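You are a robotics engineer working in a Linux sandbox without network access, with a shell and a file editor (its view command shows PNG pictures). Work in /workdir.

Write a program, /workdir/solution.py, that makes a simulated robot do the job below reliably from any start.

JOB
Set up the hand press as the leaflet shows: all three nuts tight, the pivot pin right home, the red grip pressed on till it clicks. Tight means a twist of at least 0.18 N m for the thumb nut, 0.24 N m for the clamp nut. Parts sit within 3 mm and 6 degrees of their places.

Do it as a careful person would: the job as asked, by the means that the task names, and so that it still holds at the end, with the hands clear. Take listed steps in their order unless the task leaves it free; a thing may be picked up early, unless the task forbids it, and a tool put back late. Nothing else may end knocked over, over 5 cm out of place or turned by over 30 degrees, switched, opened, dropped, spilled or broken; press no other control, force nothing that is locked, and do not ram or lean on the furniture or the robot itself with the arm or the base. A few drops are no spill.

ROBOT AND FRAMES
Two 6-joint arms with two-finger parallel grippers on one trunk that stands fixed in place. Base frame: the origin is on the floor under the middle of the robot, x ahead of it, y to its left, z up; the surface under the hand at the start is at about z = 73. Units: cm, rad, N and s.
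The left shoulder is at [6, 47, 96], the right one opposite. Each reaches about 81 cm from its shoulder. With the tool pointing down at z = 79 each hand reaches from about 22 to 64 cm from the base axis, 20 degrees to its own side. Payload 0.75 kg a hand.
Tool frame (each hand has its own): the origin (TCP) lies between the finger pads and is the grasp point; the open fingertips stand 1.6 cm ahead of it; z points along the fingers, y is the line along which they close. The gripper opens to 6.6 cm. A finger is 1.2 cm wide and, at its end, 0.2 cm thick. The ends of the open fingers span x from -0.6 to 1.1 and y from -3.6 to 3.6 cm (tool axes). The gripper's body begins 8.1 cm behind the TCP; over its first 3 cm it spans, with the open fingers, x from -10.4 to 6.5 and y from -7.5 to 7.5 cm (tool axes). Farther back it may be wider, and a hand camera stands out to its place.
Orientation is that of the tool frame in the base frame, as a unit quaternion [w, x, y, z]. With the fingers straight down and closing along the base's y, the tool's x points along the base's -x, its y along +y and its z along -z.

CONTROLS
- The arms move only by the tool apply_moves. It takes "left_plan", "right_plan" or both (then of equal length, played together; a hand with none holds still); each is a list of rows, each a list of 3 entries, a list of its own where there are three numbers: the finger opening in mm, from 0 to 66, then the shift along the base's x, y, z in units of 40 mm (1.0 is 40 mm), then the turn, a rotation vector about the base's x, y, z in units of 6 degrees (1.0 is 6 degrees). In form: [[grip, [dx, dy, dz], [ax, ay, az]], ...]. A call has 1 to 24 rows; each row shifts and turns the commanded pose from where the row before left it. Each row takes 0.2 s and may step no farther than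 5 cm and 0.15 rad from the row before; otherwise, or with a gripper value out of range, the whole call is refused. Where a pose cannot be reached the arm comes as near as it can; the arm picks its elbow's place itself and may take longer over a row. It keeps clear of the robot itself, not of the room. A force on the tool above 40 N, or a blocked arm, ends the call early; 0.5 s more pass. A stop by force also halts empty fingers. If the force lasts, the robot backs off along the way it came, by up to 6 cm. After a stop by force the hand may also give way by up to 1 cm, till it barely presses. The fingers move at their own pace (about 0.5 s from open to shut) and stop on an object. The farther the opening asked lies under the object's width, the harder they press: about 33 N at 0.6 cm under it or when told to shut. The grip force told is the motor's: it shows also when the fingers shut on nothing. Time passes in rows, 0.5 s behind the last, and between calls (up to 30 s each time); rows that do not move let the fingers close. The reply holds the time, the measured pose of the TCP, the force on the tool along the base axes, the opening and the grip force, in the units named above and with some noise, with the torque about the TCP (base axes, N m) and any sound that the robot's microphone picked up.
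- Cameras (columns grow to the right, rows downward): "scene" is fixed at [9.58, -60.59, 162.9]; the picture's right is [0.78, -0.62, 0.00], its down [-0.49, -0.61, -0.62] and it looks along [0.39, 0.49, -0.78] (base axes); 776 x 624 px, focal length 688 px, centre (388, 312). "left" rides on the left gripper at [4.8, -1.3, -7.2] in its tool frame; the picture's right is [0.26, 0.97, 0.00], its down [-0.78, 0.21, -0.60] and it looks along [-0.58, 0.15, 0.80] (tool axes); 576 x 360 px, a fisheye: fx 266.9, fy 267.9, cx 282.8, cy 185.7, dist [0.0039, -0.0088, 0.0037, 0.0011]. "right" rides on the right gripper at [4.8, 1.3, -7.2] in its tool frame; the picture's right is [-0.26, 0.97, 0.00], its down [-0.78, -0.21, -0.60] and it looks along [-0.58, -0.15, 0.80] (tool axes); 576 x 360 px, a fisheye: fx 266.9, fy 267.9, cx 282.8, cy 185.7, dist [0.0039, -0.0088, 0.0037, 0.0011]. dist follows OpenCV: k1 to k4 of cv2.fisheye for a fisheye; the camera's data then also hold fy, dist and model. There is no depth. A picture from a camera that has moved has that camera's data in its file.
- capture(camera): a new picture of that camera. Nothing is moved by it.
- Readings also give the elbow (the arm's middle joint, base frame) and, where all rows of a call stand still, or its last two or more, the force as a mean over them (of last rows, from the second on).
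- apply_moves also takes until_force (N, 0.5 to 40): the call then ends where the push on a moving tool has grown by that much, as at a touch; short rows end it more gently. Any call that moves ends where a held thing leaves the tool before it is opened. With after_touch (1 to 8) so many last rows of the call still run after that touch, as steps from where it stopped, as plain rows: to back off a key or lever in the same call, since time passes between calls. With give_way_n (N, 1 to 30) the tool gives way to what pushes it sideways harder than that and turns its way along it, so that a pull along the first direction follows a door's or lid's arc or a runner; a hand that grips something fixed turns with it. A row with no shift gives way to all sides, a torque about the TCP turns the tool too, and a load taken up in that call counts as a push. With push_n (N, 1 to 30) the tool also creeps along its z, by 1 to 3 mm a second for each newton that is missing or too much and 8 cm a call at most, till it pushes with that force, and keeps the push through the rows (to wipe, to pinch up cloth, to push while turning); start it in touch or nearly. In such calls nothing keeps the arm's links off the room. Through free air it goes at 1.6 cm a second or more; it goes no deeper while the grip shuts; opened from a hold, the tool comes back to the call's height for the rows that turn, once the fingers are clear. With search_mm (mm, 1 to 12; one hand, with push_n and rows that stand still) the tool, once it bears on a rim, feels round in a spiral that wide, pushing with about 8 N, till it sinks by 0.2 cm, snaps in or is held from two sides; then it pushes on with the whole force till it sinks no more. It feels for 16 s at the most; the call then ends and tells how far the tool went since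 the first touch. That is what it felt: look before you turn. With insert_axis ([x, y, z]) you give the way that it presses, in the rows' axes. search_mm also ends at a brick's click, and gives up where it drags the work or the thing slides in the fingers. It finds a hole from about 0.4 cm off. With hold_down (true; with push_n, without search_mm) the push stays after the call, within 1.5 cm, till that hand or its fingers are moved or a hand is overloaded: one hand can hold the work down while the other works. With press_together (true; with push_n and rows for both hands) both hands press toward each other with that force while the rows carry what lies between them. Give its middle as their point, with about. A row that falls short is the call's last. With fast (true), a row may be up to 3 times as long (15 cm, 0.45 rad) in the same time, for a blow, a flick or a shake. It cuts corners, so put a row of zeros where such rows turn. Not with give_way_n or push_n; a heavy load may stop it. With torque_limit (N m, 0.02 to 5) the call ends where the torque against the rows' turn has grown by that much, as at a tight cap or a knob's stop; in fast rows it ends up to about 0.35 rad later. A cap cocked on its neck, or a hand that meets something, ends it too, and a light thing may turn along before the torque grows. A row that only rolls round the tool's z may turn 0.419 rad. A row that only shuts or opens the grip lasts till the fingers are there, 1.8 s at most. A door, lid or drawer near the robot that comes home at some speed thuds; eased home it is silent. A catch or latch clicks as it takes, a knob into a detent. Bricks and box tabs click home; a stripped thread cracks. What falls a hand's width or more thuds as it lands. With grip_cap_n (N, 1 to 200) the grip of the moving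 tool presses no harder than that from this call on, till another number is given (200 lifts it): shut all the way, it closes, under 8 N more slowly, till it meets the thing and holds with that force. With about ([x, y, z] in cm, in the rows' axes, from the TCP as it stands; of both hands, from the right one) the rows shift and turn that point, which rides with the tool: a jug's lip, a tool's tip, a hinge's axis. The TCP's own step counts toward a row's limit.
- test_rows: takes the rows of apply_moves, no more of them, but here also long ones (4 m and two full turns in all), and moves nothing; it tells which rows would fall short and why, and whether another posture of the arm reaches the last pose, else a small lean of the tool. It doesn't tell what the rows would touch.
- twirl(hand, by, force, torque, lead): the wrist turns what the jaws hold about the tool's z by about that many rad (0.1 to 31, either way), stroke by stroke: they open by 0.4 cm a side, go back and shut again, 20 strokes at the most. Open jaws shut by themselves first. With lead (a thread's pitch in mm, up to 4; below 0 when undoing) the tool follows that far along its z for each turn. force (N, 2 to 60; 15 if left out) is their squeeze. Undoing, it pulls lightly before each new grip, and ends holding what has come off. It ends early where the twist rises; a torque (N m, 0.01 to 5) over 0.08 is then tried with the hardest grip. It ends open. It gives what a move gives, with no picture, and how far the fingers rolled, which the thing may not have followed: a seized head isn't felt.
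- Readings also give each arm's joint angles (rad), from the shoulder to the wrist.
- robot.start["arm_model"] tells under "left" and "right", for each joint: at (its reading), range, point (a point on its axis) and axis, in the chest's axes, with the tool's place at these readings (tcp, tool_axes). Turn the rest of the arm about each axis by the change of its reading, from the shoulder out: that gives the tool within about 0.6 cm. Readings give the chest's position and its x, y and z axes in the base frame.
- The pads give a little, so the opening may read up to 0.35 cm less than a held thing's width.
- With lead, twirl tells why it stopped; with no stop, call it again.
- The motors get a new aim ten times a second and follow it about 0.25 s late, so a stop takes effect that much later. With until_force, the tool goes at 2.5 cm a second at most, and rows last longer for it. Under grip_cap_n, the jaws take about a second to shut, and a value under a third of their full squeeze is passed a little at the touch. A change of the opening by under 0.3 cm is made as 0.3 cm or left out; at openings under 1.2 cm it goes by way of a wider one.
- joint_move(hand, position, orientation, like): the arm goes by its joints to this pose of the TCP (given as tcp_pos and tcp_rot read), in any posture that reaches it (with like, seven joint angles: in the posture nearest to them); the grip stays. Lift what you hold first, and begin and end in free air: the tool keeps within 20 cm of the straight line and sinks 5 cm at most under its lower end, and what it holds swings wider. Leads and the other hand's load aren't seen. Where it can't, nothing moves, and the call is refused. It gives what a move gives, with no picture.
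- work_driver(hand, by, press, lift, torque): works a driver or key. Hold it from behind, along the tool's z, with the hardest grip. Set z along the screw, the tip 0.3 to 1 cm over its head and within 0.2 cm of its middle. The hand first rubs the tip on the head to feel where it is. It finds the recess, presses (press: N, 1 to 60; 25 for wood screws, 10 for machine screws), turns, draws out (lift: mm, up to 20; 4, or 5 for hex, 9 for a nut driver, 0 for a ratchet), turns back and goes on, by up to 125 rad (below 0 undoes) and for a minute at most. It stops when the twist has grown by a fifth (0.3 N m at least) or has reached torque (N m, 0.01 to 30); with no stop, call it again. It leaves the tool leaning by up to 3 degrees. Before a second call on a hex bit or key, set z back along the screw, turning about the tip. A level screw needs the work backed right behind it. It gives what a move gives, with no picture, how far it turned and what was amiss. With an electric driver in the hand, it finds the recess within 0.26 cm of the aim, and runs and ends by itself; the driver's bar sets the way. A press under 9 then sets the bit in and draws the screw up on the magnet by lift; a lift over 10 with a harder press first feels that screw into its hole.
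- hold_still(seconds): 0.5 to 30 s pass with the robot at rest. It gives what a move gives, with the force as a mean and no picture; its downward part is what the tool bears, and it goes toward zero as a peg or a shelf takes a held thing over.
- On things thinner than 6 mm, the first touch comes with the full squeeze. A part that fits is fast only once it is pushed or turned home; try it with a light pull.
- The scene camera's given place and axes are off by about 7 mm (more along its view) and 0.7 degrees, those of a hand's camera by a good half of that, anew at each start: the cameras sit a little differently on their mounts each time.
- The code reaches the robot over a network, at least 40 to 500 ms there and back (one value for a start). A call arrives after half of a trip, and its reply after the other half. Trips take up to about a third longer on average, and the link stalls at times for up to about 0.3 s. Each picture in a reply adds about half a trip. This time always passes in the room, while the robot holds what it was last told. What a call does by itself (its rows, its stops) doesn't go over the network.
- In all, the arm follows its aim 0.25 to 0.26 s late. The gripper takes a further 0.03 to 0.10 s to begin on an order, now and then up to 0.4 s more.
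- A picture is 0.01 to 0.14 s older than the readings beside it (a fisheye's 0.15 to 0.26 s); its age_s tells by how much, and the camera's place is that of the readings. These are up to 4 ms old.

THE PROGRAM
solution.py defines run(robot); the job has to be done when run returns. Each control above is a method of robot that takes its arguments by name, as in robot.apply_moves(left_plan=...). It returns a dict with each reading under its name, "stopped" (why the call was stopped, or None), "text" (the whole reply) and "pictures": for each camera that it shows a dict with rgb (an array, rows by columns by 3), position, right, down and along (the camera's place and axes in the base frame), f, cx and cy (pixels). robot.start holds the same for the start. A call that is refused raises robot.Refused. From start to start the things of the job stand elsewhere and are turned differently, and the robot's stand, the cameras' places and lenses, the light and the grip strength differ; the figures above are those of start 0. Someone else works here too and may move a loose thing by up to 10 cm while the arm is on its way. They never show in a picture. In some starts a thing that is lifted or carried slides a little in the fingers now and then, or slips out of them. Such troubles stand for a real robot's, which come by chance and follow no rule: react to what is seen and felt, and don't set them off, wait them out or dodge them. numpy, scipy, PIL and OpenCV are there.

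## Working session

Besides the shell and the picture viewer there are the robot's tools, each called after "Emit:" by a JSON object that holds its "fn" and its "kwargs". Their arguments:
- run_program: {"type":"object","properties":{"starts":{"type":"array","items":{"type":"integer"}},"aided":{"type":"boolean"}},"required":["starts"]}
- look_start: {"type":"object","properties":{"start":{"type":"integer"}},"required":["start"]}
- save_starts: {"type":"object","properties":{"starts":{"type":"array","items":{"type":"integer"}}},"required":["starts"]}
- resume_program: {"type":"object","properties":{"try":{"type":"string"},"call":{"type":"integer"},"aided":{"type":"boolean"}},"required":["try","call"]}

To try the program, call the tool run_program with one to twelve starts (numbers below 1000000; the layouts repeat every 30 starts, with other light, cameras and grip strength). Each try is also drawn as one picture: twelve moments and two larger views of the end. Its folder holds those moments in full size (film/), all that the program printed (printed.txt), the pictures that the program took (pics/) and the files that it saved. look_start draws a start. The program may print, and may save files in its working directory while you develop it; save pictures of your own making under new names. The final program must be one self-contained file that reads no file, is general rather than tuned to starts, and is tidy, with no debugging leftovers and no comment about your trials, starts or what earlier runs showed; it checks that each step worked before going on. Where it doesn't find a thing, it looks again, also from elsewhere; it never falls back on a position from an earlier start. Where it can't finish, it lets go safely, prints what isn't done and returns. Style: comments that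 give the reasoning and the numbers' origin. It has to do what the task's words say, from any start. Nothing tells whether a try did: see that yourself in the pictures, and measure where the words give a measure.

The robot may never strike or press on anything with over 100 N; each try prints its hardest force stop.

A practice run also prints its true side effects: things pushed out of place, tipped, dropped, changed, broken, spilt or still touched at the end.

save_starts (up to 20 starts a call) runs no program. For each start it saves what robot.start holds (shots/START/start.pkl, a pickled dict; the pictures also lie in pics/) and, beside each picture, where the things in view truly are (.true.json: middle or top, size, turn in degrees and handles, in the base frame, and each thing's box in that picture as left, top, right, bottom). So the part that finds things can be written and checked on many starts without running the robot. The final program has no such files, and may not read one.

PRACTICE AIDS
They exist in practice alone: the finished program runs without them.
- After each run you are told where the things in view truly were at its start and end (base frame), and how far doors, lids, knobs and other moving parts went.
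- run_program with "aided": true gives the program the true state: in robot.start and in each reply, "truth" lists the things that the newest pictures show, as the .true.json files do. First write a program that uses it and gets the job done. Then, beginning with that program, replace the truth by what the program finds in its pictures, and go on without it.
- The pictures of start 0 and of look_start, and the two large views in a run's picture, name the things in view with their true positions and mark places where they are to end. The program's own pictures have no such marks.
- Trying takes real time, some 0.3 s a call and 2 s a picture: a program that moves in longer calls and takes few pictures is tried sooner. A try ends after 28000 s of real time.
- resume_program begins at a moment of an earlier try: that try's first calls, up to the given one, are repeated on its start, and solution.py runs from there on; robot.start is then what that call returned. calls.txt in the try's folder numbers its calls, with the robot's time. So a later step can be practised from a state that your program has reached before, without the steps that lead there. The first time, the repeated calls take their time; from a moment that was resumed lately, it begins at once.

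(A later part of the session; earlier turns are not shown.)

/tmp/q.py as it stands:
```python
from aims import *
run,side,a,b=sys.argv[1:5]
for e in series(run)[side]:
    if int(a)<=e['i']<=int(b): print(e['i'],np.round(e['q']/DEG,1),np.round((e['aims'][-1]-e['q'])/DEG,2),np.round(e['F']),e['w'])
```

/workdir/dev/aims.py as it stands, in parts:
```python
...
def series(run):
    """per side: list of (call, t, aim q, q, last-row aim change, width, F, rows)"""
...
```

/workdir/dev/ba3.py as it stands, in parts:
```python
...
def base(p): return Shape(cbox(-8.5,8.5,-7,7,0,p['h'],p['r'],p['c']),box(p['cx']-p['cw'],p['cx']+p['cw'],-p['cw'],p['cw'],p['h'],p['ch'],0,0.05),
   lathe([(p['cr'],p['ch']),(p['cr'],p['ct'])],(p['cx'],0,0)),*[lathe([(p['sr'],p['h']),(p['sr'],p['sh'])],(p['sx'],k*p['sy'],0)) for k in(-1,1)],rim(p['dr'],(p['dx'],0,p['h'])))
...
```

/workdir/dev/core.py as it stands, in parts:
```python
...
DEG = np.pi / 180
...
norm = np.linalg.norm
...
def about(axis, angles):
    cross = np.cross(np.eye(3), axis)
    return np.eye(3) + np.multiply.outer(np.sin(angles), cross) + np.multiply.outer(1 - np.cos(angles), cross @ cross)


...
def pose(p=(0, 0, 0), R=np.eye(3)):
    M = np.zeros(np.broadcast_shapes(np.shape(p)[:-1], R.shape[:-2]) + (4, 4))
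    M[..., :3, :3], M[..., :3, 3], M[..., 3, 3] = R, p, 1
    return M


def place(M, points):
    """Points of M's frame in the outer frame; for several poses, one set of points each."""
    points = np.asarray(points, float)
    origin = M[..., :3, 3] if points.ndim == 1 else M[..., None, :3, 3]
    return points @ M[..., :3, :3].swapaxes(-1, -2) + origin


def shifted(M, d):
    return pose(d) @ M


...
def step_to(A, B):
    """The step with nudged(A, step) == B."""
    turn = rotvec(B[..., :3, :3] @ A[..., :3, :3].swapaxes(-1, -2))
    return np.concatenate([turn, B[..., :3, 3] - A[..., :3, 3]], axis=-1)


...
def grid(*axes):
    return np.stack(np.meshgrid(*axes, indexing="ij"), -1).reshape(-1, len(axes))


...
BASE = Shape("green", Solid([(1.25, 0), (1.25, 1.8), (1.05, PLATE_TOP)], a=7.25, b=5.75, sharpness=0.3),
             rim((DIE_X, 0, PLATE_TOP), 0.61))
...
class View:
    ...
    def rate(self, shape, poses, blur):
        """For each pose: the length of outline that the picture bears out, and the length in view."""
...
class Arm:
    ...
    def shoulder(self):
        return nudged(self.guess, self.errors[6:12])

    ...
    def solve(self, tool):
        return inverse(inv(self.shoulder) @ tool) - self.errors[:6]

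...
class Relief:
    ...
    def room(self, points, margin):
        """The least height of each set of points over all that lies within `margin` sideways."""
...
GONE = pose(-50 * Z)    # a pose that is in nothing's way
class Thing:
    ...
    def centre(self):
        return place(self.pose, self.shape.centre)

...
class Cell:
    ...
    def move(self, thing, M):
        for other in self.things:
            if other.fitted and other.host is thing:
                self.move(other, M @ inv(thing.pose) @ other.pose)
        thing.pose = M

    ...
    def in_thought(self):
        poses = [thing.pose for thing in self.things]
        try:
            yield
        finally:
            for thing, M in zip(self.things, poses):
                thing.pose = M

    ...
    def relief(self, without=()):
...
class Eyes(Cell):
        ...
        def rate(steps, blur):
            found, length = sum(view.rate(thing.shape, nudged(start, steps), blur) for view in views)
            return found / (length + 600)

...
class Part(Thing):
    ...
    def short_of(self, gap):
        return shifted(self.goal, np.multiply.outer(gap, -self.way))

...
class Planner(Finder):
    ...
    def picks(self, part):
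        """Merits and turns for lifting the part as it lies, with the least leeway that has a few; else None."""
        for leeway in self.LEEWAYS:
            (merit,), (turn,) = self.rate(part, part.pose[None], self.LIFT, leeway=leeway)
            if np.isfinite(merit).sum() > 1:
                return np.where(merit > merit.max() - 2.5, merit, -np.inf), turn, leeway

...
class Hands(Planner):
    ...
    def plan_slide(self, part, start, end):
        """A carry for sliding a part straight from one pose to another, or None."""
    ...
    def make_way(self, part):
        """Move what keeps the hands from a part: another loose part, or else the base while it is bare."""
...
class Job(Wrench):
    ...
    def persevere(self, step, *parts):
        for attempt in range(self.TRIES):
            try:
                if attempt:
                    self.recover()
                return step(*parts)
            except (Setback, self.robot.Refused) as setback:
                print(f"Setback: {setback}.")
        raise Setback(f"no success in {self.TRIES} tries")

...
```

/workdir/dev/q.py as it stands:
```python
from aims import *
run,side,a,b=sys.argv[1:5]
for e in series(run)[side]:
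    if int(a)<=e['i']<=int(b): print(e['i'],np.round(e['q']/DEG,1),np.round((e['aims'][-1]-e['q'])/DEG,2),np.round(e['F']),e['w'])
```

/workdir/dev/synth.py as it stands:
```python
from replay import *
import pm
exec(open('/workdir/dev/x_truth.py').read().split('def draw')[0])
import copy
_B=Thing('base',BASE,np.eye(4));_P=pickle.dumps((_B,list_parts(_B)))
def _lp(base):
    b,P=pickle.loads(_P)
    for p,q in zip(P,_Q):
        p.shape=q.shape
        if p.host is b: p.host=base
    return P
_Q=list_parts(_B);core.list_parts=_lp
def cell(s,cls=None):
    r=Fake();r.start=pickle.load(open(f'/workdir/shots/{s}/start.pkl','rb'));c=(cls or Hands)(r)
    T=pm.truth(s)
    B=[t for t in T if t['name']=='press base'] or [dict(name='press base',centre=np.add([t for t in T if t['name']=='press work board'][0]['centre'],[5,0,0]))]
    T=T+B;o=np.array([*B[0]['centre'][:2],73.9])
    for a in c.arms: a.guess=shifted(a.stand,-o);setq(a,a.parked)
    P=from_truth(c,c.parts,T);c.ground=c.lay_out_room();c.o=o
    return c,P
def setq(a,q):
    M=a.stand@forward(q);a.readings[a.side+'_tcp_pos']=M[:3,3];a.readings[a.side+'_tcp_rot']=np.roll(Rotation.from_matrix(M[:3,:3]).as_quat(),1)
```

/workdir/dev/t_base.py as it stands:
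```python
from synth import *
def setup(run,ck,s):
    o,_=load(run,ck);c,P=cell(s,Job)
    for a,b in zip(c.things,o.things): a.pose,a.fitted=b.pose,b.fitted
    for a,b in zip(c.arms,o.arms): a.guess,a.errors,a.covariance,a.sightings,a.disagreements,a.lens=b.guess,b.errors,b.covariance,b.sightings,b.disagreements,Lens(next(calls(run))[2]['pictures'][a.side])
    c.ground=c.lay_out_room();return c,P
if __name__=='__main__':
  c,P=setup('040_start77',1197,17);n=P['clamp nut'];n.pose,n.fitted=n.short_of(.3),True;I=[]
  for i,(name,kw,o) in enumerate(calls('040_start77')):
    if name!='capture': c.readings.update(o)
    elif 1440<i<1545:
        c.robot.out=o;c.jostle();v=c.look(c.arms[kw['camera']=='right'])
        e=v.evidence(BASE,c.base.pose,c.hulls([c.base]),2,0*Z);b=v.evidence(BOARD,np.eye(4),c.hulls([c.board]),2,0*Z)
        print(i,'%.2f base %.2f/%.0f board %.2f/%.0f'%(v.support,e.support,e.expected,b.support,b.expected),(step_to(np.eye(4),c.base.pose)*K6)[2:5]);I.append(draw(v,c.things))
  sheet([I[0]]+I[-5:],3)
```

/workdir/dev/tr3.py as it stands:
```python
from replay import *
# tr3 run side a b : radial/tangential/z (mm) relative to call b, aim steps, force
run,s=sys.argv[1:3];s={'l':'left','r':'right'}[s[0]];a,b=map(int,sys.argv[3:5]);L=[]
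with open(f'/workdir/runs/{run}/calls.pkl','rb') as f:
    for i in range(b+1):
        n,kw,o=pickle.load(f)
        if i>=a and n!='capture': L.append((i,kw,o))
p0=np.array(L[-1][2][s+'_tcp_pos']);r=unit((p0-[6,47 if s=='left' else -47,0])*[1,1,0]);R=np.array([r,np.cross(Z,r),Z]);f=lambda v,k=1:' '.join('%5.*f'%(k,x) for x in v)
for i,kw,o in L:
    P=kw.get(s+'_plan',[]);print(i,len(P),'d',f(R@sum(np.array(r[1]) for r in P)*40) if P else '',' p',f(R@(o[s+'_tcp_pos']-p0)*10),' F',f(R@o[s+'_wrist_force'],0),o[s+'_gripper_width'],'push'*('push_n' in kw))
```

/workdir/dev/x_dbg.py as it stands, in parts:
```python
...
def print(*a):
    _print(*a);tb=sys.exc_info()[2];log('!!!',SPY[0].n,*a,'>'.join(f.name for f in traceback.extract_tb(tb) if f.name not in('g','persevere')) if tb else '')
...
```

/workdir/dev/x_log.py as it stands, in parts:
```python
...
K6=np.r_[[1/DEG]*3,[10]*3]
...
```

View /workdir/tmp/a.jpg

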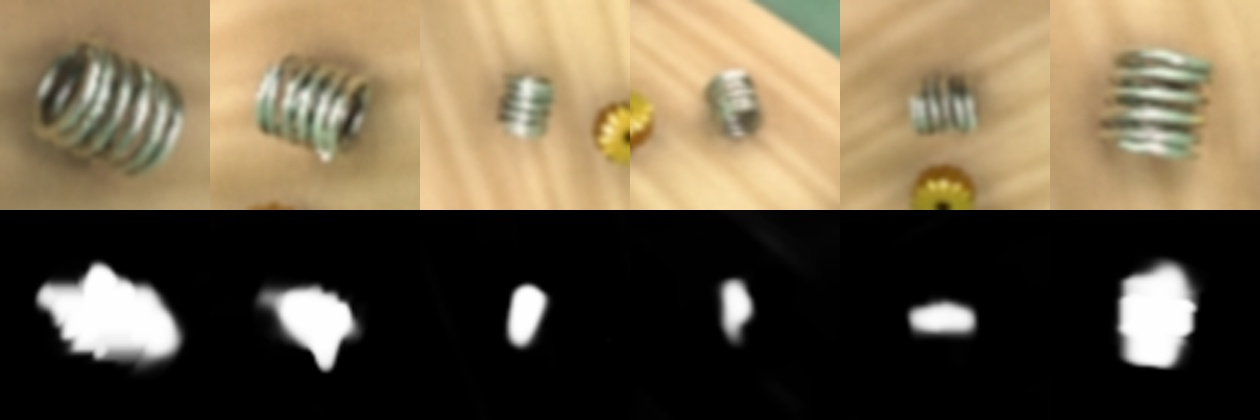

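```bash
cd /workdir; for d in runs/042_*; do grep -H -B1 '^!!!' $d/log.txt | grep -v '^--' | sed -E 's/runs.042_start//;s/.log.txt.//;s/Setback: //' | cut -c1-210; done | grep -v '^105\|^115\|TEXT' | uniq | head -70
```

```text
10279 feed 7 [0.1 -0.5 0.1 -0.1 0.3 7.3] J3 56 F [-7.3 9.4 4.6]
102!!! 80 the fence isn't between the fingers. fit>fetch>carry_out>close_on
102149 examine 0.84 0.81 part 0.71 [1.7 7.9 43.9] T[-0.2 0.2 -0.2] t0 base [0.2 -2.2 0.4]
102!!! 149 the fence isn't seen in its place. fit>is_home>examine>examine
102!!! 150 no hand can get at the fence. fit>fetch>make_way
102!!! 151 no hand can get at the fence. fit>fetch>make_way
102!!! 151 Not done: fit the fence; fit the die; fit the spacer; fit the left thumb nut; fit the right thumb nut; fit the head; fit the washer; fit the clamp nut; fit the spring; fit the ram; fit the lever; fit
10388 recognise 24 cpu 86 ram [16.2 -36.5 0.9] t70 T[-0.0 0.1 0.1] t71|pivot pin MISSING
103!!! 88 the pivot pin is not to be seen. take_stock
103!!! 487 the hand met something. fit>start_nut>enter>feed
103677 examine 0.87 0.87 part 0.23 [0.0 0.0 0.0] T[-14.7 5.3 -13.7] t0 base [0.2 0.6 -0.2]
103!!! 677 the lever isn't seen in its place. fit>is_home>examine>examine
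103687 examine 0.87 0.83 part 0.24 [0.0 0.0 0.0] T[-14.7 5.3 -13.7] t0 base [0.1 0.4 -0.2]
103!!! 687 the lever isn't seen in its place. fit>is_home>examine>examine
103845 examine 0.87 0.83 part 0.27 [0.0 0.0 0.0] T[-3.2 -2.2 -11.4] t102 base [0.1 0.6 0.6]
103!!! 845 the pivot pin isn't seen in its place. fit>is_home>examine>examine
103873 recognise 0 cpu 3 pivot pin [-3.3 -2.6 3.1] t105 T[-0.2 -0.0 0.2] t102
103!!! 873 no hand can get at the pivot pin. fit>fetch>make_way
103!!! 874 no hand can get at the pivot pin. fit>fetch>make_way
103!!! 875 no hand can get at the pivot pin. fit>fetch>make_way
103!!! 875 Not done: fit the pivot pin; fit the red grip. work
11083 recognise 13 cpu 61 spring MISSING
110!!! 83 the spring is not to be seen. take_stock
110!!! 491 the head slipped out. fit>enter>line_up>hover>travel>follow>send
110934 examine 0.84 0.83 part 0.90 [-0.3 0.5 0.4] T[0.0 0.0 0.1] t1 base [-2.0 0.4 -0.2]
110!!! 934 The press is set up. 
11180 recognise 12 cpu 54 clamp nut [-22.9 23.3 0.6] t12 T[0.0 0.0 -0.0] t21|ram MISSING
111!!! 80 the ram is not to be seen. take_stock
111!!! 335 the spacer sticks on its way home. fit>seat
111941 examine 0.84 0.84 part 0.87 [0.3 0.8 0.6] T[-0.1 -0.0 0.1] t1 base [0.5 1.8 3.7]
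111!!! 941 The press is set up. 
11299 measured 0.81 0.80 part 0.86 [-0.5 0.2 -0.6 0.2 0.2 0.7]
112!!! 99 the fence sits askew in the fingers. fit>enter>line_up
112!!! 102 there is no place to put the fence down. recover>put_aside
112!!! 103 there is no place to put the fence down. recover>put_aside
112!!! 104 there is no place to put the fence down. recover>put_aside
112!!! 104 Not done: fit the fence; fit the die; fit the spacer; fit the left thumb nut; fit the right thumb nut; fit the head; fit the washer; fit the clamp nut; fit the spring; fit the ram; fit the lever; fit
112===== let_go t 288 cpu 73
112!!! 105 there is no place to put the fence down. let_go>recover>put_aside
112!!! 106 there is no place to put the fence down. recover>put_aside
112!!! 107 there is no place to put the fence down. recover>put_aside
112!!! 108 there is no place to put the fence down. recover>put_aside
118!!! 180 the die sticks on its way home. fit>seat
118196 feed 10 [-0.1 -0.3 0.1 0.1 0.1 1.7] J3 64 F [-8.0 -3.8 12.1]
118!!! 204 the die isn't where it was left. recover>put_aside>set_down>check
118!!! 687 the ram slipped out. fit>enter>line_up>hover>travel>follow>send
1181035 examine 0.88 0.88 part 0.91 [0.7 1.7 1.8] T[0.0 0.0 0.1] t1 base [-0.1 1.2 0.6]
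118!!! 1035 The press is set up. 
9189 measured 0.83 0.79 part 0.86 [-1.7 -0.3 -0.7 0.3 0.1 -0.6]
91!!! 89 the fence sits askew in the fingers. fit>enter>line_up
91!!! 92 there is no place to put the fence down. recover>put_aside
91!!! 93 there is no place to put the fence down. recover>put_aside
91!!! 94 there is no place to put the fence down. recover>put_aside
91!!! 94 Not done: fit the fence; fit the die; fit the spacer; fit the left thumb nut; fit the right thumb nut; fit the head; fit the washer; fit the clamp nut; fit the spring; fit the ram; fit the lever; fit t
91===== let_go t 248 cpu 79
91!!! 96 there is no place to put the fence down. let_go>recover>put_aside
91!!! 97 there is no place to put the fence down. recover>put_aside
91!!! 98 there is no place to put the fence down. recover>put_aside
91!!! 99 there is no place to put the fence down. recover>put_aside
9579 recognise 21 cpu 81 clamp nut [-22.7 15.2 0.7] t9 T[0.1 -0.1 -0.0] t24|ram MISSING
95!!! 79 the ram is not to be seen. take_stock
95!!! 274 the die sticks on its way home. fit>seat
95680 plan   left final 3.4 tilts [29.3 36.0] cpu 1
95!!! 683 the clamp nut is no longer where it was. fit>fetch>carry_out>close_on>confirm
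95730 plan   right final 2.12 tilts [36.0 36.3] cpu 0
95!!! 733 the spring is no longer where it was. fit>fetch>carry_out>close_on>confirm
951026 examine 0.85 0.85 part 0.88 [-0.1 0.4 0.3] T[-0.1 -0.0 0.1] t1 base [-0.9 0.6 1.0]
95!!! 1026 The press is set up. 
97313 plan   right final 2.45 tilts [6.0 6.0] cpu 1
97!!! 316 the right thumb nut is no longer where it was. fit>fetch>carry_out>close_on>confirm
```

```bash
cd /workdir; cat > dev/t_115.py <<'E'
from t_base import *
for ck in (53,93):
    c,P=setup('042_start115',ck,25);p=P['spring']
    print(ck,p.centre,p.pose[:3,2],(step_to(np.eye(4),c.base.pose)*K6)[2:5],'leaflet',c.leaflet.pose[:3,3],c.picks(p) is not None)
    for t in c.things:
        if t is not p and t is not c.board and norm(t.centre-p.centre)<22:
            with c.in_thought():
                t.pose=GONE;r=c.picks(p);print('  without',t.name,None if r is None else r[2],end=';')
    print()
    if ck==53:
        c.drag_base=lambda M:print('drag to',M[:3,3]);c.make_way(p)
    print([(t.name,t.centre.round(0).tolist()[:2]) for t in c.parts])
E
./py t_115.py; ./py tr3.py 042_start115 l 78 90;  ./py tr3.py 042_start115 r 78 90
```

```text
53 [11.72 -1.22  1.1 ] [ 0. -0.  1.] [-0.03 -0.05 -0.04] leaflet [ 14.44 -29.13  -0.9 ] False
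  without holders None;  without base None;  without column None;  without spacer None;  without left thumb nut None;  without right thumb nut None;  without ram None;
drag to [-4.96  4.95  0.  ]
[('fence', [-19.0, 3.0]), ('die', [-22.0, -28.0]), ('spacer', [15.0, 19.0]), ('left thumb nut', [-6.0, -12.0]), ('right thumb nut', [-0.0, 15.0]), ('head', [6.0, 24.0]), ('washer', [-16.0, 16.0]), ('clamp nut', [-11.0, 18.0]), ('spring', [12.0, -1.0]), ('ram', [3.0, -20.0]), ('lever', [3.0, -24.0]), ('pivot pin', [-16.0, -29.0]), ('red grip', [-9.0, -24.0])]
93 [11.72 -1.22  1.1 ] [ 0. -0.  1.] [ 18.59 -36.14  28.47] leaflet [ 14.44 -29.13  -0.9 ] False
  without holders None;  without base (np.float64(0.20943951023931956), 1.4);  without column (0, 1.1);  without spacer None;  without left thumb nut None;  without right thumb nut None;  without ram None;
[('fence', [-19.0, 3.0]), ('die', [-22.0, -28.0]), ('spacer', [15.0, 19.0]), ('left thumb nut', [-6.0, -12.0]), ('right thumb nut', [-0.0, 15.0]), ('head', [6.0, 24.0]), ('washer', [-16.0, 16.0]), ('clamp nut', [-11.0, 18.0]), ('spring', [12.0, -1.0]), ('ram', [3.0, -20.0]), ('lever', [3.0, -24.0]), ('pivot pin', [-16.0, -29.0]), ('red grip', [-9.0, -24.0])]
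78 1 d   0.0   0.0  -2.0  p 211.9 104.9 -161.0  F    -9    -2     4 5.09 
79 1 d   0.0   0.0  -2.3  p 211.6 105.4 -163.2  F   -10    -2     4 5.09 
80 2 d   0.0   0.0   0.0  p 212.5 104.8 -163.2  F   -21    -5     4 2.74 
81 18 d -62.3  -5.9  19.6  p 149.5 103.0 -162.2  F    25     6    -8 2.6 
82 2 d  -7.2  -0.7  -0.7  p 141.4 102.7 -162.0  F    18     5    -1 2.47 
83 6 d   5.1   4.7  -9.0  p 144.1 103.6 -162.0  F    -2     0     6 2.43 
84 2 d   0.0   0.0   0.0  p 145.6 102.4 -161.2  F    -1    -1     0 5.15 
85 14 d   1.8  -2.0 147.9  p 149.4 101.8 -32.4  F    -1    -0    -7 5.15 
86 23 d -163.7 122.8 -31.5  p -11.9 227.2 -44.6  F     1     1    -2 5.15 
88 17 d  -7.4 -158.0 -14.2  p -22.8  66.2 -64.0  F    -0     1    -6 5.15 
89 16 d  18.6 -67.6  51.5  p   0.0   0.0   0.0  F     9    -3     2 5.15 
78 0 d   p   0.3   0.1  -0.6  F     2    -0    -1 6.59 
79 0 d   p   0.3   0.1  -0.6  F     2    -0     0 6.59 
80 0 d   p   0.3   0.3  -0.5  F     2    -1     0 6.59 
81 0 d   p   0.3   0.3  -0.4  F     2     1    -0 6.59 
82 0 d   p   0.3   0.3  -0.4  F     0     0    -0 6.59 
83 0 d   p   0.3   0.3  -0.3  F     1    -0     1 6.59 
84 0 d   p   0.3   0.3  -0.3  F     2    -0     1 6.59 
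85 0 d   p   0.3   0.3  -0.2  F     2     1    -0 6.59 
86 0 d   p   0.2   0.3  -0.1  F     2    -1    -0 6.59 
88 0 d   p   0.0   0.0   0.0  F     1     0    -0 6.59 
89 0 d   p   0.0   0.0   0.0  F     1     0     0 6.59 
```

```bash
cd /workdir; cat > dev/t_115.py <<'E'
from t_base import *
for run,ck,lay in (('042_start115',53,25),('042_start115',93,25),('042_start105',60,15),('042_start105',446,15)):
    c,P=setup(run,ck,lay);p=P['spring'];t=c.posts
    print(run,ck,(step_to(np.eye(4),c.base.pose)*K6)[2:5],[a.shoulder[:2,3] for a in c.arms],None if p.pose is None else p.centre)
    m=c.rate(t,t.pose[None],c.LIFT)[0][0]
    az=np.round(np.arctan2(t.grasps[:,1,1],t.grasps[:,0,1])/DEG).astype(int)
    for a in (0,1): print('   ',a,{int(k):(int(np.isfinite(m[a][az==k]).sum()),round(float(m[a][az==k].max()),1)) for k in np.unique(az) if np.isfinite(m[a][az==k]).any()})
    if p.pose is None: continue
    around = c.relief([c.base, c.posts])
    for length, bearing in grid([2.5,4, 7, 10], np.arange(90, 271, 22.5) * DEG):
            way = shifted(c.base.pose, np.outer(np.linspace(0.1, 1, 10), about(Z, bearing) @ X * length))
            if around.room(place(way, BASE.pieces[:, 0]), 1.0).min() > -0.1:
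                with c.in_thought():
                    c.move(c.base, way[-3]); h = c.picks(p)
                k=h and c.plan_slide(c.posts, c.base.pose, way[-1])
                print('     ',length,round(bearing/DEG),h and (int(np.isfinite(h[0]).sum()),np.round(h[2],1)),k and (k.arm.side,k.width))
E
./py t_115.py
```

```text
042_start115 53 [-0.03 -0.05 -0.04] [array([-44.82,  44.52]), array([-44.34, -49.41])] [11.72 -1.22  1.1 ]
    0 {-135: (2, 2.0), -90: (7, 2.6), 0: (16, 2.2), 45: (9, 3.1), 90: (19, 2.6), 180: (4, 2.1)}
    1 {135: (9, 2.8)}
      2.5 90 None None
      2.5 112 None None
      2.5 135 None None
      2.5 158 None None
      2.5 180 None None
      2.5 202 None None
      2.5 225 None None
      2.5 248 None None
      2.5 270 None None
      4.0 90 None None
      4.0 112 None None
      4.0 135 None None
      4.0 158 None None
      4.0 180 None None
      4.0 202 None None
      4.0 225 None None
      7.0 135 (2, array([0.2, 1.4])) ('left', np.float64(2.7))
042_start115 93 [ 18.59 -36.14  28.47] [array([-44.82,  44.52]), array([-44.34, -49.41])] [11.72 -1.22  1.1 ]
    0 {-135: (10, 2.6), -90: (6, 2.8), 0: (22, 3.1), 45: (18, 2.9), 90: (19, 2.8), 180: (10, 2.9)}
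    1 {-90: (6, 2.3), -45: (8, 2.4), 90: (13, 2.4), 135: (18, 2.6)}
      2.5 158 (2, array([0. , 1.1])) ('left', np.float64(2.0))
      2.5 225 None None
      2.5 248 None None
      2.5 270 None None
      4.0 270 None None
042_start105 60 [-0.09  0.09  0.01] [array([-39.41,  44.61]), array([-39.38, -49.6 ])] [13.72 -1.53  0.18]
    0 {-90: (7, 2.9), 0: (17, 3.0), 45: (6, 2.9), 90: (19, 3.0), 180: (10, 2.9)}
    1 {-90: (7, 2.4), -45: (2, 2.0), 0: (10, 2.6), 90: (17, 2.4), 135: (6, 3.1), 180: (22, 2.6)}
      2.5 90 None None
      2.5 112 (2, array([-0.4,  2.2])) ('left', np.float64(2.0))
      2.5 248 (3, array([0.4, 2.2])) ('right', np.float64(2.7))
      2.5 270 None None
      4.0 90 None None
      4.0 248 (9, array([0.4, 2.2])) ('right', np.float64(2.7))
      4.0 270 None None
      7.0 90 (2, array([-0.4,  1.4])) ('left', np.float64(2.0))
      7.0 270 (2, array([0.6, 3.2])) ('right', np.float64(2.7))
042_start105 446 [-10.81 -14.24 -23.  ] [array([-39.43,  44.67]), array([-39.39, -49.6 ])] None
    0 {-135: (2, 2.3), -90: (3, 2.9), 0: (16, 2.5), 45: (9, 3.1), 90: (16, 3.0), 180: (3, 2.5)}
    1 {-90: (3, 2.5), -45: (4, 2.5), 0: (3, 2.9), 90: (16, 2.5), 135: (15, 3.0), 180: (16, 3.1)}
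```

```bash
cd /workdir; cat dev/synth.py | head -30; cat > dev/t_f.py <<'E'
from t_base import *
import glob
for s in (91,112,102,98,103):
    run='042_start%d'%s;ck=sorted(int(f.split('ck')[-1][:-4]) for f in glob.glob(f'/workdir/runs/{run}/ck*'))[1]
    c,P=setup(run,ck,s%30);print(s,[a.shoulder[:2,3] for a in c.arms],[a.errors[2]/DEG for a in c.arms])
    for name in ('fence','washer','clamp nut'):
      p=P[name]
      with c.in_thought():
        for e in c.parts[:c.parts.index(p)]: e.pose=e.goal
        last,turn=c.rate(p,p.short_of([p.slide]),(p.slide-p.standoff)*p.way)
      rows={}
      for a,g in np.argwhere(np.isfinite(last[0])):
        q=c.arms[a].solve(p.short_of([p.slide,p.standoff])@p.symmetries[turn[0,a,g]]@p.grasps[g]);off=abs(round(place(p.grasps[g],[.35,0,.7])[0]*.8))
        rows.setdefault((a,off),[]).append((round(float(last[0,a,g]),1),round(q[:,2].min()/DEG)))
      print('  ',name,{f'{"LR"[k[0]]}{k[1]}':(max(v),max(x[1] for x in v)) for k,v in sorted(rows.items())})
E
./py t_f.py; ./st 042 'washer' 98 | head -8; ./py q.py 042_start91 left 85 89;./py q.py 042_start91 right 85 89; ./py q.py 042_start112 left 95 99;./py q.py 042_start112 right 95 99
```

```text
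from replay import *
import pm
exec(open('/workdir/dev/x_truth.py').read().split('def draw')[0])
import copy
_B=Thing('base',BASE,np.eye(4));_P=pickle.dumps((_B,list_parts(_B)))
def _lp(base):
    b,P=pickle.loads(_P)
    for p,q in zip(P,_Q):
        p.shape=q.shape
        if p.host is b: p.host=base
    return P
_Q=list_parts(_B);core.list_parts=_lp
def cell(s,cls=None):
    r=Fake();r.start=pickle.load(open(f'/workdir/shots/{s}/start.pkl','rb'));c=(cls or Hands)(r)
    T=pm.truth(s)
    B=[t for t in T if t['name']=='press base'] or [dict(name='press base',centre=np.add([t for t in T if t['name']=='press work board'][0]['centre'],[5,0,0]))]
    T=T+B;o=np.array([*B[0]['centre'][:2],73.9])
    for a in c.arms: a.guess=shifted(a.stand,-o);setq(a,a.parked)
    P=from_truth(c,c.parts,T);c.ground=c.lay_out_room();c.o=o
    return c,P
def setq(a,q):
    M=a.stand@forward(q);a.readings[a.side+'_tcp_pos']=M[:3,3];a.readings[a.side+'_tcp_rot']=np.roll(Rotation.from_matrix(M[:3,:3]).as_quat(),1)
91 [array([-45.19,  44.62]), array([-44.66, -49.18])] [np.float64(-0.24916192500480924), np.float64(0.2847811152008828)]
   fence {'L0': ((3.0, 72), 74), 'L2': ((2.7, 72), 72), 'L3': ((2.6, 73), 73), 'R0': ((3.0, 61), 65), 'R2': ((2.7, 68), 71), 'R3': ((2.7, 71), 74)}
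   washer {'L0': ((2.5, 69), 75), 'R0': ((2.5, 56), 62)}
   clamp nut {'L0': ((3.1, 67), 81), 'R0': ((3.1, 54), 67)}
112 [array([-49.27,  49.4 ]), array([-49.45, -44.52])] [np.float64(-0.2808296973829677), np.float64(0.04376008917239422)]
   fence {'L2': ((2.0, 45), 45), 'L3': ((1.8, 45), 45), 'R0': ((2.8, 55), 59), 'R2': ((2.6, 60), 64), 'R3': ((2.5, 65), 66)}
   washer {'L0': ((2.2, 53), 53), 'R0': ((2.5, 54), 63)}
   clamp nut {'L0': ((2.7, 57), 57), 'R0': ((3.0, 55), 68)}
102 [array([-49.8,  44.5]), array([-49.61, -49.37])] [np.float64(-0.18744165880942967), np.float64(0.26784524294436673)]
   fence {'L0': ((2.8, 54), 58), 'L2': ((2.6, 60), 63), 'L3': ((2.6, 63), 66), 'R3': ((1.6, 40), 40)}
   washer {'L0': ((2.5, 53), 63), 'R0': ((2.2, 50), 51)}
   clamp nut {'L0': ((3.0, 59), 67), 'R0': ((2.7, 58), 58)}
98 [array([-44.04,  54.3 ]), array([-44.91, -39.45])] [np.float64(-0.5852989466956251), np.float64(-0.7059238447032384)]
   fence {'L0': ((2.6, 56), 56), 'L2': ((2.5, 63), 63), 'L3': ((2.5, 63), 67), 'R0': ((3.1, 82), 84), 'R2': ((2.9, 85), 87), 'R3': ((2.7, 87), 89)}
   washer {'L0': ((2.2, 54), 54), 'R0': ((2.6, 67), 88)}
   clamp nut {'L0': ((2.8, 56), 61), 'R0': ((3.2, 66), 91)}
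103 [array([-44.46,  44.72]), array([-44.39, -49.91])] [np.float64(0.005123422148225611), np.float64(-0.16497573585686398)]
   fence {'L0': ((3.0, 74), 75), 'L2': ((2.8, 80), 80), 'L3': ((2.6, 82), 82), 'R0': ((2.7, 66), 66), 'R2': ((2.7, 67), 71), 'R3': ((2.7, 71), 74)}
   washer {'L0': ((2.5, 69), 77), 'R0': ((2.5, 55), 62)}
   clamp nut {'L0': ((3.1, 68), 80), 'R0': ((3.0, 58), 66)}
## 98  fit washer t 1276
657 plan   right final 3.0 tilts [30.0 30.0]
682 meas .84 [-.1 -.2 0 .2 -.1 -.1]
!!! 682 the washer sits askew in the fingers. fit>enter>line_up
!!! 687 there is no place to put the washer down. recover>put_aside
!!! 688 there is no place to put the washer down. recover>put_aside
!!! 689 there is no place to put the washer down. recover>put_aside
85 [ -39.7   51.4   48.8  -19.    67.2 -121.6] [ 0.05 -1.8  -0.08 -0.24 -0.24  0.18] [ 8. -7. -0.] 2.14
86 [ -39.7   55.5   52.3  -20.6   60.4 -118.4] [ 0.03 -1.84 -0.46 -0.08  0.01 -0.1 ] [ 2. -2. -1.] 2.14
87 [ 68.8  43.   91.3 -73.9  59.6   6.2] [-0.01 -1.44 -0.51  0.06  0.35 -0.23] [ 2.  3. -2.] 6.6
97 [-62.4  36.4  89.2  60.9  33.8 -40.5] [-0.08 -1.27 -0.15  0.49 -0.15 -0.49] [ 1. -1. -1.] 6.61
95 [32.2 56.6 53.4 43.8 53.9 99.1] [-0.11 -1.56 -0.71  0.48  0.09 -0.23] [ 0.  0. -1.] 2.11
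96 [32.2 58.6 53.  44.7 52.7 97.4] [-0.07 -1.57 -0.34  0.6  -0.13 -0.32] [-12.  -8.  -1.] 2.11
```

```bash
cd /workdir; ./st 042 'fit die' 95 98 118 97 110 | grep -v plan | cut -c1-120; grep -h 'feed' runs/042_*/log.txt | wc -l; cat dev/dry.py | head -70
```

```text
## 95  fit die t 522
218 feed 8 [-.1 .1 0 -.9 1.6 3.5] J3 66 F [-9.4 -15.2 10.9]
252 meas .82 [-.6 -.1 -.4 -.3 .2 .5]
266 feed 14 [-.2 .4 0 .5 .1 -.6] J3 77 F [-7.3 -13.1 5.2]
270 feed 2 [.1 -.3 -.1 1.6 1.6 5.3] J3 76 F [-13.9 -20.8 15.4]
   TEXT 271 went [.1, .05, -.23]
273 feed 2 [1.1 .4 .3 .5 1.3 4.7] J3 77 F [-5.4 -9.8 10.2]
   TEXT 274 went [.15, .14, -.42]
!!! 274 the die sticks on its way home. fit>seat
290 feed 9 [.6 -.1 .2 -.4 .4 3.1] J3 76 F [-5.0 -12.9 10.3]
320 meas .85 [.6 1.3 -.2 0 -.2 .0]
340 feed 20 [-.1 .1 .1 -.3 .3 -.3] J3 56 F [3.7 -4.5 2.5]
347 feed 5 [-.1 -.2 0 .8 -.7 1.7] J3 56 F [-14.9 18.8 12.1]
354 exam .81 [-.1 .6 1.0] T[0 0 0] t0 base [-.3 .6 1.2]
## 98  fit die t 540
259 meas .77 [.2 1.4 .8 .2 .0 -.1]
272 feed 13 [.2 -.3 -.3 1.1 1.0 2.0] J3 79 F [-1.3 -.1 10.1]
274 meas .72 [.1 1.0 .0 .7 -.1 -.5]
277 feed 3 [.3 -.6 .1 2.0 1.7 2.1] J3 80 F [-7.1 -8.7 13.1]
   TEXT 278 went [-.04, -.14, -.89]: it sank
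282 feed 2 [.0 -.6 -.3 4.8 3.3 5.4] J3 79 F [-11.8 -13.1 6.5]
   TEXT 283 went [.0, -.01, -.07]
   TEXT 293 
!!! 293 the hand met something. fit>seat>feed
305 feed 8 [-.7 .8 .2 -1.1 -.6 -.3] J3 93 F [-7.0 -3.9 4.0]
!!! 311 the die isn't where it was left. recover>put_aside>set_down>check
328 survey 7
341 recognise 13 cpu 10 die [.6 -11.6 1.3] t90 T[0 0 .0] t90
370 feed 11 [-.2 .3 .4 1.5 1.2 3.9] J3 118 F [-8.0 -2.1 20.3]
400 meas .78 [-.4 .0 .4 .2 -.1 .1]
422 feed 22 [-.6 .1 -.4 .4 -.6 -1.0] J3 82 F [-5.2 -7.7 5.8]
428 feed 4 [-.4 -.1 -.6 .9 .2 1.7] J3 82 F [-11.3 -16.5 12.2]
434 exam .77 [.2 .6 .4] T[0 -.1 -.1] t0 base [1.1 -1.2 10.0]
## 118  fit die t 299
139 meas .92 [-.2 .7 1.4 .5 -.3 .1]
159 feed 20 [-.1 .2 -.1 1.2 .8 1.9] J3 62 F [-1.2 -1.1 7.5]
161 meas .87 [-.3 .7 0 .1 0 .1]
164 feed 3 [.2 -.1 -.1 2.2 2.2 2.5] J3 61 F [-8.6 -11.0 8.2]
   TEXT 165 went [-.09, -.12, -.91]: it sank
169 feed 2 [.5 .0 0 2.5 2.1 7.2] J3 61 F [-16.3 -23.3 7.7]
   TEXT 170 went [.13, -.01, -.34]: it sank
179 feed 9 [2.6 -2.2 .1 12.4 11.4 12.5] J3 60 F [-9.1 -13.7 12.6]
   TEXT 180 went [-.07, -.02, -.19]
!!! 180 the die sticks on its way home. fit>seat
196 feed 10 [-.1 -.3 .1 .1 .1 1.7] J3 64 F [-8.0 -3.8 12.1]
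!!! 204 the die isn't where it was left. recover>put_aside>set_down>check
211 survey 3
216 recognise 5 cpu 5 die [-4.7 -34.1 1.3] t90 T[0 0 .0] t90
239 meas .86 [-.1 0 .3 .3 .4 -.2]
258 feed 19 [.5 -.3 -.4 .2 1.0 1.9] J3 76 F [-4.4 -4.6 5.6]
260 meas .82 [-.2 .2 .0 .2 .1 -.5]
264 feed 4 [.9 -.8 -.3 1.5 1.4 2.4] J3 76 F [-5.6 -8.9 11.5]
   TEXT 265 went [-.03, -.02, -.89]: it sank
270 feed 3 [1.8 -.9 -.2 3.8 5.0 15.2] J3 75 F [-.5 -.5 3.2]
   TEXT 271 went [.09, -.18, -.25]
284 feed 13 [1.2 -1.0 1.1 2.4 1.8 1.1] J3 76 F [-17.5 -21.0 21.6]
294 exam .84 [.1 .5 .7] T[0 .0 -.1] t0 base [-.1 .7 .8]
## 97  fit die t 391
186 meas .76 [.4 1.2 1.1 .0 0 .4]
198 feed 12 [.0 -.1 -.1 -.3 -.2 .4] J3 60 F [.5 -2.2 2.0]
204 feed 4 [-.3 -.3 -.2 .7 -.9 1.7] J3 60 F [-5.3 4.7 10.3]
211 exam .83 [0 .5 .4] T[.1 .0 0] t0 base [-.1 .1 -.1]
## 110  fit die t 579
250 meas .78 [0 1.1 -.2 .1 .4 .3]
262 feed 12 [.4 -.4 .1 .3 .7 1.3] J3 67 F [4.6 6.3 8.2]
269 feed 5 [.5 -.5 .2 .8 1.1 1.8] J3 67 F [-10.7 -12.5 13.4]
275 exam .80 [.1 .8 .6] T[.1 .0 -.1] t0 base [.0 -.1 .1]
196
from synth import *
import re,traceback
REAL={int(d.split('start')[1])%30:d.split('/')[-1] for d in sorted(glob.glob('/workdir/runs/041_*'))}
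def world(s):
    if s in REAL:
        n=max(int(re.findall(r'ck(\d+)',f)[0]) for f in glob.glob(f'/workdir/runs/{REAL[s]}/ck*.pkl'));o,_=load(REAL[s],n)
        c,P=cell(s,Job)
        for a,b in zip(c.things,o.things): a.pose=b.pose
        for a,b in zip(c.arms,o.arms): a.guess,a.errors=b.guess,b.errors
        c.ground=c.lay_out_room()
    else:
        c,P=cell(s,Job)
        if c.leaflet.pose is None: c.leaflet.pose=pose([17,-27,TABLE])
        if P['spring'].pose is None: P['spring'].pose=pose({10:[1.5,-12.2,0],25:[11.7,-1.2,0]}[s])
        for t in pm.truth(s):
            if t['tilt']>80 and KEY.get(t['name'])=='spacer': P['spacer'].pose=pickle.load(open('/workdir/tmp/f58.pkl','rb'))['spacer'] if s==28 else pose(t['centre']-c.o,about(Z,t['yaw']*DEG)@about(Y,np.pi/2))@pose([0,0,-2.75])
    for p in c.parts:
        if p.pose is None: print(s,'no',p.name);p.pose=pose([-19,-35,0])
    return c,P
ST=dict(t=0)
def send(a,aims,**k):
    a.aim=np.array(aims[-1]);setq(a,a.aim);ST['t']+=.2*len(aims)+.7
    a.readings[a.side+'_gripper_width']=a.opening or a.expect;a.readings['stopped']=None;a.readings['heard']='snap'
Arm.send=send;Arm.leads=lambda a,q,r:0*q
def jump(a,q): a.aim=a.planned=q;a.adrift=False;setq(a,q)
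Arm.jump=jump
def look(c,a):
    for h in c.arms:
        if h.load: h.load.pose=h.tool()@h.in_hand
    return types.SimpleNamespace(pose=a.camera(a.q,a.errors))
Eyes.look=look;Hands.confirm=lambda *a:0;Hands.measure_load=lambda c,a:look(c,a)
_co=Hands.close_on
def close_on(c,p,k): k.arm.expect=k.width;_co(c,p,k)
Hands.close_on=close_on
Finder.check=lambda c,p:c.close_ups(p.shape,p.pose)
def examine(c,p):
    p.fitted=True;c.close_ups(p.shape,p.pose,(25,60));p.n=getattr(p,'n',0)+1
    if not p.pitch or p.n>1: p.pose=p.goal
    return .12*(p.n==1)*(p.pitch>0)
Fitter.examine=examine
def pinch(c,nut,a,f): a.expect=nut.widths[0];a.grip(0)
Wrench.pinch=pinch
def tighten(c,nut):
    a,st=c.best_stroke(nut,8,steady=True);list(itertools.islice(c.strokes(nut,a,st),2));c.rise(a)
Wrench.tighten=tighten
_bs=Wrench.best_stroke
def bs(c,nut,*a,**k):
    r=_bs(c,nut,*a,**k);ST['o'].append('%s%d'%(r[0].side[0],len(r[1])-1));return r
Wrench.best_stroke=bs
_pl=Hands.plan
def plan(c,p,*a,**k):
    r=_pl(c,p,*a,**k);ST['c']+=(' '+p.name+':')*bool(k);ST['c']+=r.arm.side[0].upper() if r.final else r.arm.side[0];ST['c']+='(%.0f,%.1f)'%(r.skew/DEG,r.gape)*(r.gape!=NARROW);return r
Hands.plan=plan
_db=Hands.drag_base
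def db(c,M): ST['c']+=' drag%s'%M[:2,3].round();_db(c,M)
Hands.drag_base=db
if __name__=='__main__':
  for a in sys.argv[1:]:
    s,*only=a.split(':');s=int(s);c,P=world(s);ST.update(t=0,o=[]);T0=time.process_time()
    for name,step,*pp in list(c.steps())[1:]:
        t0=time.process_time();ST['c']='';p=pp[0] if pp else c.posts
        try:
            if not only or any(o in p.name for o in only): step(*pp)
        except Setback as e: ST['o'].append('\n   !! %s: %s %s'%(p.name,e,'>'.join(f.name for f in traceback.extract_tb(e.__traceback__)[2:])))
        if len(ST['c'])>1 or time.process_time()-t0>8: ST['o'].append('%s %s %.0fs'%(p.name,ST['c'],time.process_time()-t0))
        if not p.fitted:
            for a in c.arms: a.load=None;a.opening=OPEN;a.readings[a.side+'_gripper_width']=OPEN;a.jump(a.parked)
        p.pose,p.fitted=p.goal,True
    print(s,'t%.0f cpu%.0f'%(ST['t'],time.process_time()-T0),'|'.join(ST['o']),flush=True)
```

```bash
cd /workdir; cat src/d_parts.py; cat > dev/t_ff.py <<'E'
from aims import *
B=[30,36,40,44,48,52,58,66,80]
print(B)
for d in sorted(glob.glob('/workdir/runs/042_*')):
    S=series(d.split('/')[-1]);row=[]
    for s in S:
        A=np.array([(e['q'][2]/DEG,norm(e['F'])) for e in S[s] if not 3.0<e['w']<3.7 or e['g']>0])
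        row.append(' '.join('%2.0f'%A[(A[:,0]>a)&(A[:,0]<b),1].max(initial=0) for a,b in zip(B,B[1:])))
    print(d[-3:],' | '.join(row))
E
./py t_ff.py
```

```text
# ---------------------------------------------------------------- the press and its parts

# All work is done in the press's frame: its origin lies under the middle of the base, on the work
# board, with the column toward +x. The sizes were measured in close pictures by the hand cameras.
TABLE, BOARD_X, BOARD_Y = -0.9, (-21.73, 11.72), (-40, 40)
PLATE_TOP, COLUMN_X, COLUMN_TOP, SPINDLE_TOP = 2.0, 5.5, 15.6, 17.2
STUD_X, STUD_Y, STUD_TOP, DIE_X = -1.4, 5.0, 4.0, -5.0
RAM_HOLDER = np.array([4, -33, 4])

BOARD = Shape("wood", box(BOARD_X, BOARD_Y, (TABLE, 0)))
DROP = Shape("motley", box((-70, BOARD_X[0] - 3.5), (-70, 70), (TABLE - 1, TABLE)))     # where the table has ended
HOLDERS = Shape("wood", box((2.2, 5.8), (-34.8, -31.2), (0, 4)), rim(RAM_HOLDER, 0.73),
                box((-17.8, -14.2), (-17.8, -14.2), (0, 1.2)), rim((-16, -16, 1.2), 0.625),
                box((-18.4, -13.6), (15.62, 16.38), (0, 0.8)),
                box((-16.8, -15.2), (-29.2, -26.8), (0, 1.55)))
BASE = Shape("green", Solid([(1.25, 0), (1.25, 1.8), (1.05, PLATE_TOP)], a=7.25, b=5.75, sharpness=0.3),
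             rim((DIE_X, 0, PLATE_TOP), 0.61))
POSTS = Shape("steel", box((4.5, 6.5), (-1, 1), (PLATE_TOP, COLUMN_TOP), 0.05),
              rod(0.39, (COLUMN_TOP, SPINDLE_TOP), COLUMN_X),
              *[rod(0.29, (PLATE_TOP, STUD_TOP), STUD_X, y) for y in (-STUD_Y, STUD_Y)])

FENCE = Shape("steel", box((-6.6, 6.6), (-1.1, 1.1), (0, 1.2)),
              *[rim((x, 0, z), 0.354, facing=f) for x in (-5, 5) for z, f in ((1.2, 0), (0, 180))])
DIE = Shape("dark", Solid([(0.47, 0), (0.57, 0.1), (0.57, 1.1)]),
            Solid([(1.29, 1.1), (1.29, 2.33), (1.12, 2.5)], creases=(0, 2)))
SPACER = Shape("dark", box((-1.6, 1.6), (-1.6, 1.6), (0, 5.5), 0.3),
               rim((0, 0, 5.5), square=1.07), rim((0, 0, 0), square=1.07, facing=180))
THUMB_NUT = Shape("brass", Solid([(1.17, 0), (1.25, 0.08), (1.25, 1.2), (1.17, 1.28)], creases=(1, 2)),
                  rim((0, 0, 1.28), 0.305), rim((0, 0, 0), 0.305, facing=180))
HEAD = Shape("green", box((-1.8, 1.8), (-1.8, 1.8), (0, 8.4), soft=0.2), rim((0, 0, 8.4), square=1.06),
             box((-12.5, 0), (-1.8, 1.8), (0, 2.8), soft=0.2),
             box((-7.2, -4), (-1.8, 1.8), (0.5, 6.17), soft=0.2),
             box((-7.2, -4), (0.755, 1.8), (1, 8.6), soft=0.2),
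             box((-7.2, -4), (-1.8, -0.755), (1, 8.6), soft=0.2),
             box((-4.45, -4), (-1.8, 1.8), (1, 8.6), soft=0.2),
             rim((-5.8, 1.8, 7.2), 0.43, facing=-90), rim((-5.8, -1.8, 7.2), 0.43, facing=90),
             rod(1.6, (2.8, 3.3), -10.5), rim((-10.5, 0, 3.3), 1.155))
WASHER = Shape("steel", rod(1.5, (0, 0.4)), rim((0, 0, 0.4), 0.42), rim((0, 0, 0), 0.42, facing=180))
CLAMP_NUT = Shape("dark", Solid([(1.6, 0), (1.7, 0.1), (1.7, 1.9), (1.6, 2)], creases=(1, 2)))
SPRING = Shape("glitter", rod(1.06, (0, 2.2)), rim((0, 0, 2.2), 0.85), rim((0, 0, 0), 0.85, facing=180))
RAM = Shape("steel", Solid([(0.39, 0), (0.69, 1), (0.69, 8)], creases=(0,)), rod(1.19, (8, 9.15)))
LEVER = Shape("dark", box((-4.48, 4.52), (-0.68, 0.68), (0, 1.98)),
              Solid([(0.48, 1.98), (0.48, 7.4), (0.38, 7.5)], pose([-3.39, 0, 0])),
              rim((3.22, 0.68, 1), 0.43, facing=-90), rim((3.22, -0.68, 1), 0.43, facing=90))
PIN = Shape("brass", Solid([(0.18, 0), (0.4, 0.6), (0.4, 4.2)], creases=(0,)), rod(0.79, (4.2, 5.5)))
GRIP = Shape("red", Solid([(1.185, 0), (1.1, 0.4), (1.03, 1), (1.155, 2.2), (1.18, 5), (1.13, 5.9), (0.9, 6.35)],
                          creases=(0, 6)))
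# The leaflet leans back by 30 degrees on its stand; its frame lies at the middle of its lower edge.
LEAFLET = Shape("motley", Solid([(0, 0), (0, 30)], pose(R=about(Y, 30 * DEG)), a=0.15, b=21))
[30, 36, 40, 44, 48, 52, 58, 66, 80]
102  0  0  0  0  0 30 23 18 |  0 16  0 15  0  0 22 18
103  5 25 26 28 23 27 23 21 | 23 24 25 23 31 22 19 19
105  2  0 20 21 25 10 18 16 | 19  0 11 15 15 22 20 29
110 26 15 24 11 12 14 18 23 | 21  0 30 14 25 19 26 27
111  0 27 20 15 13 26 20 16 |  0 19 28 18 20 25 27 23
112  0  0  0  0 10  4 18 15 |  1  0 18 15 15 14 18  6
115  0  0 16  0  0 17 22  7 |  0  0  0  0  0  0 18 14
118 21 22 24 15 15 23 25 19 | 24  0 31 24 22 26 29 35
t91 17  4  7 18 11  3 19 17 |  0  0  0  0  0  0 16  2
t95 23 16 18 22 20 27 21 25 |  9  5  0  4 21 23 23 29
t97  0 27  0  0  9 27 24 18 | 20  0 13  9 21 21 37 22
t98 24  0 12 23 24 22 19 19 |  6 29  0  6 23 34 20 35
```

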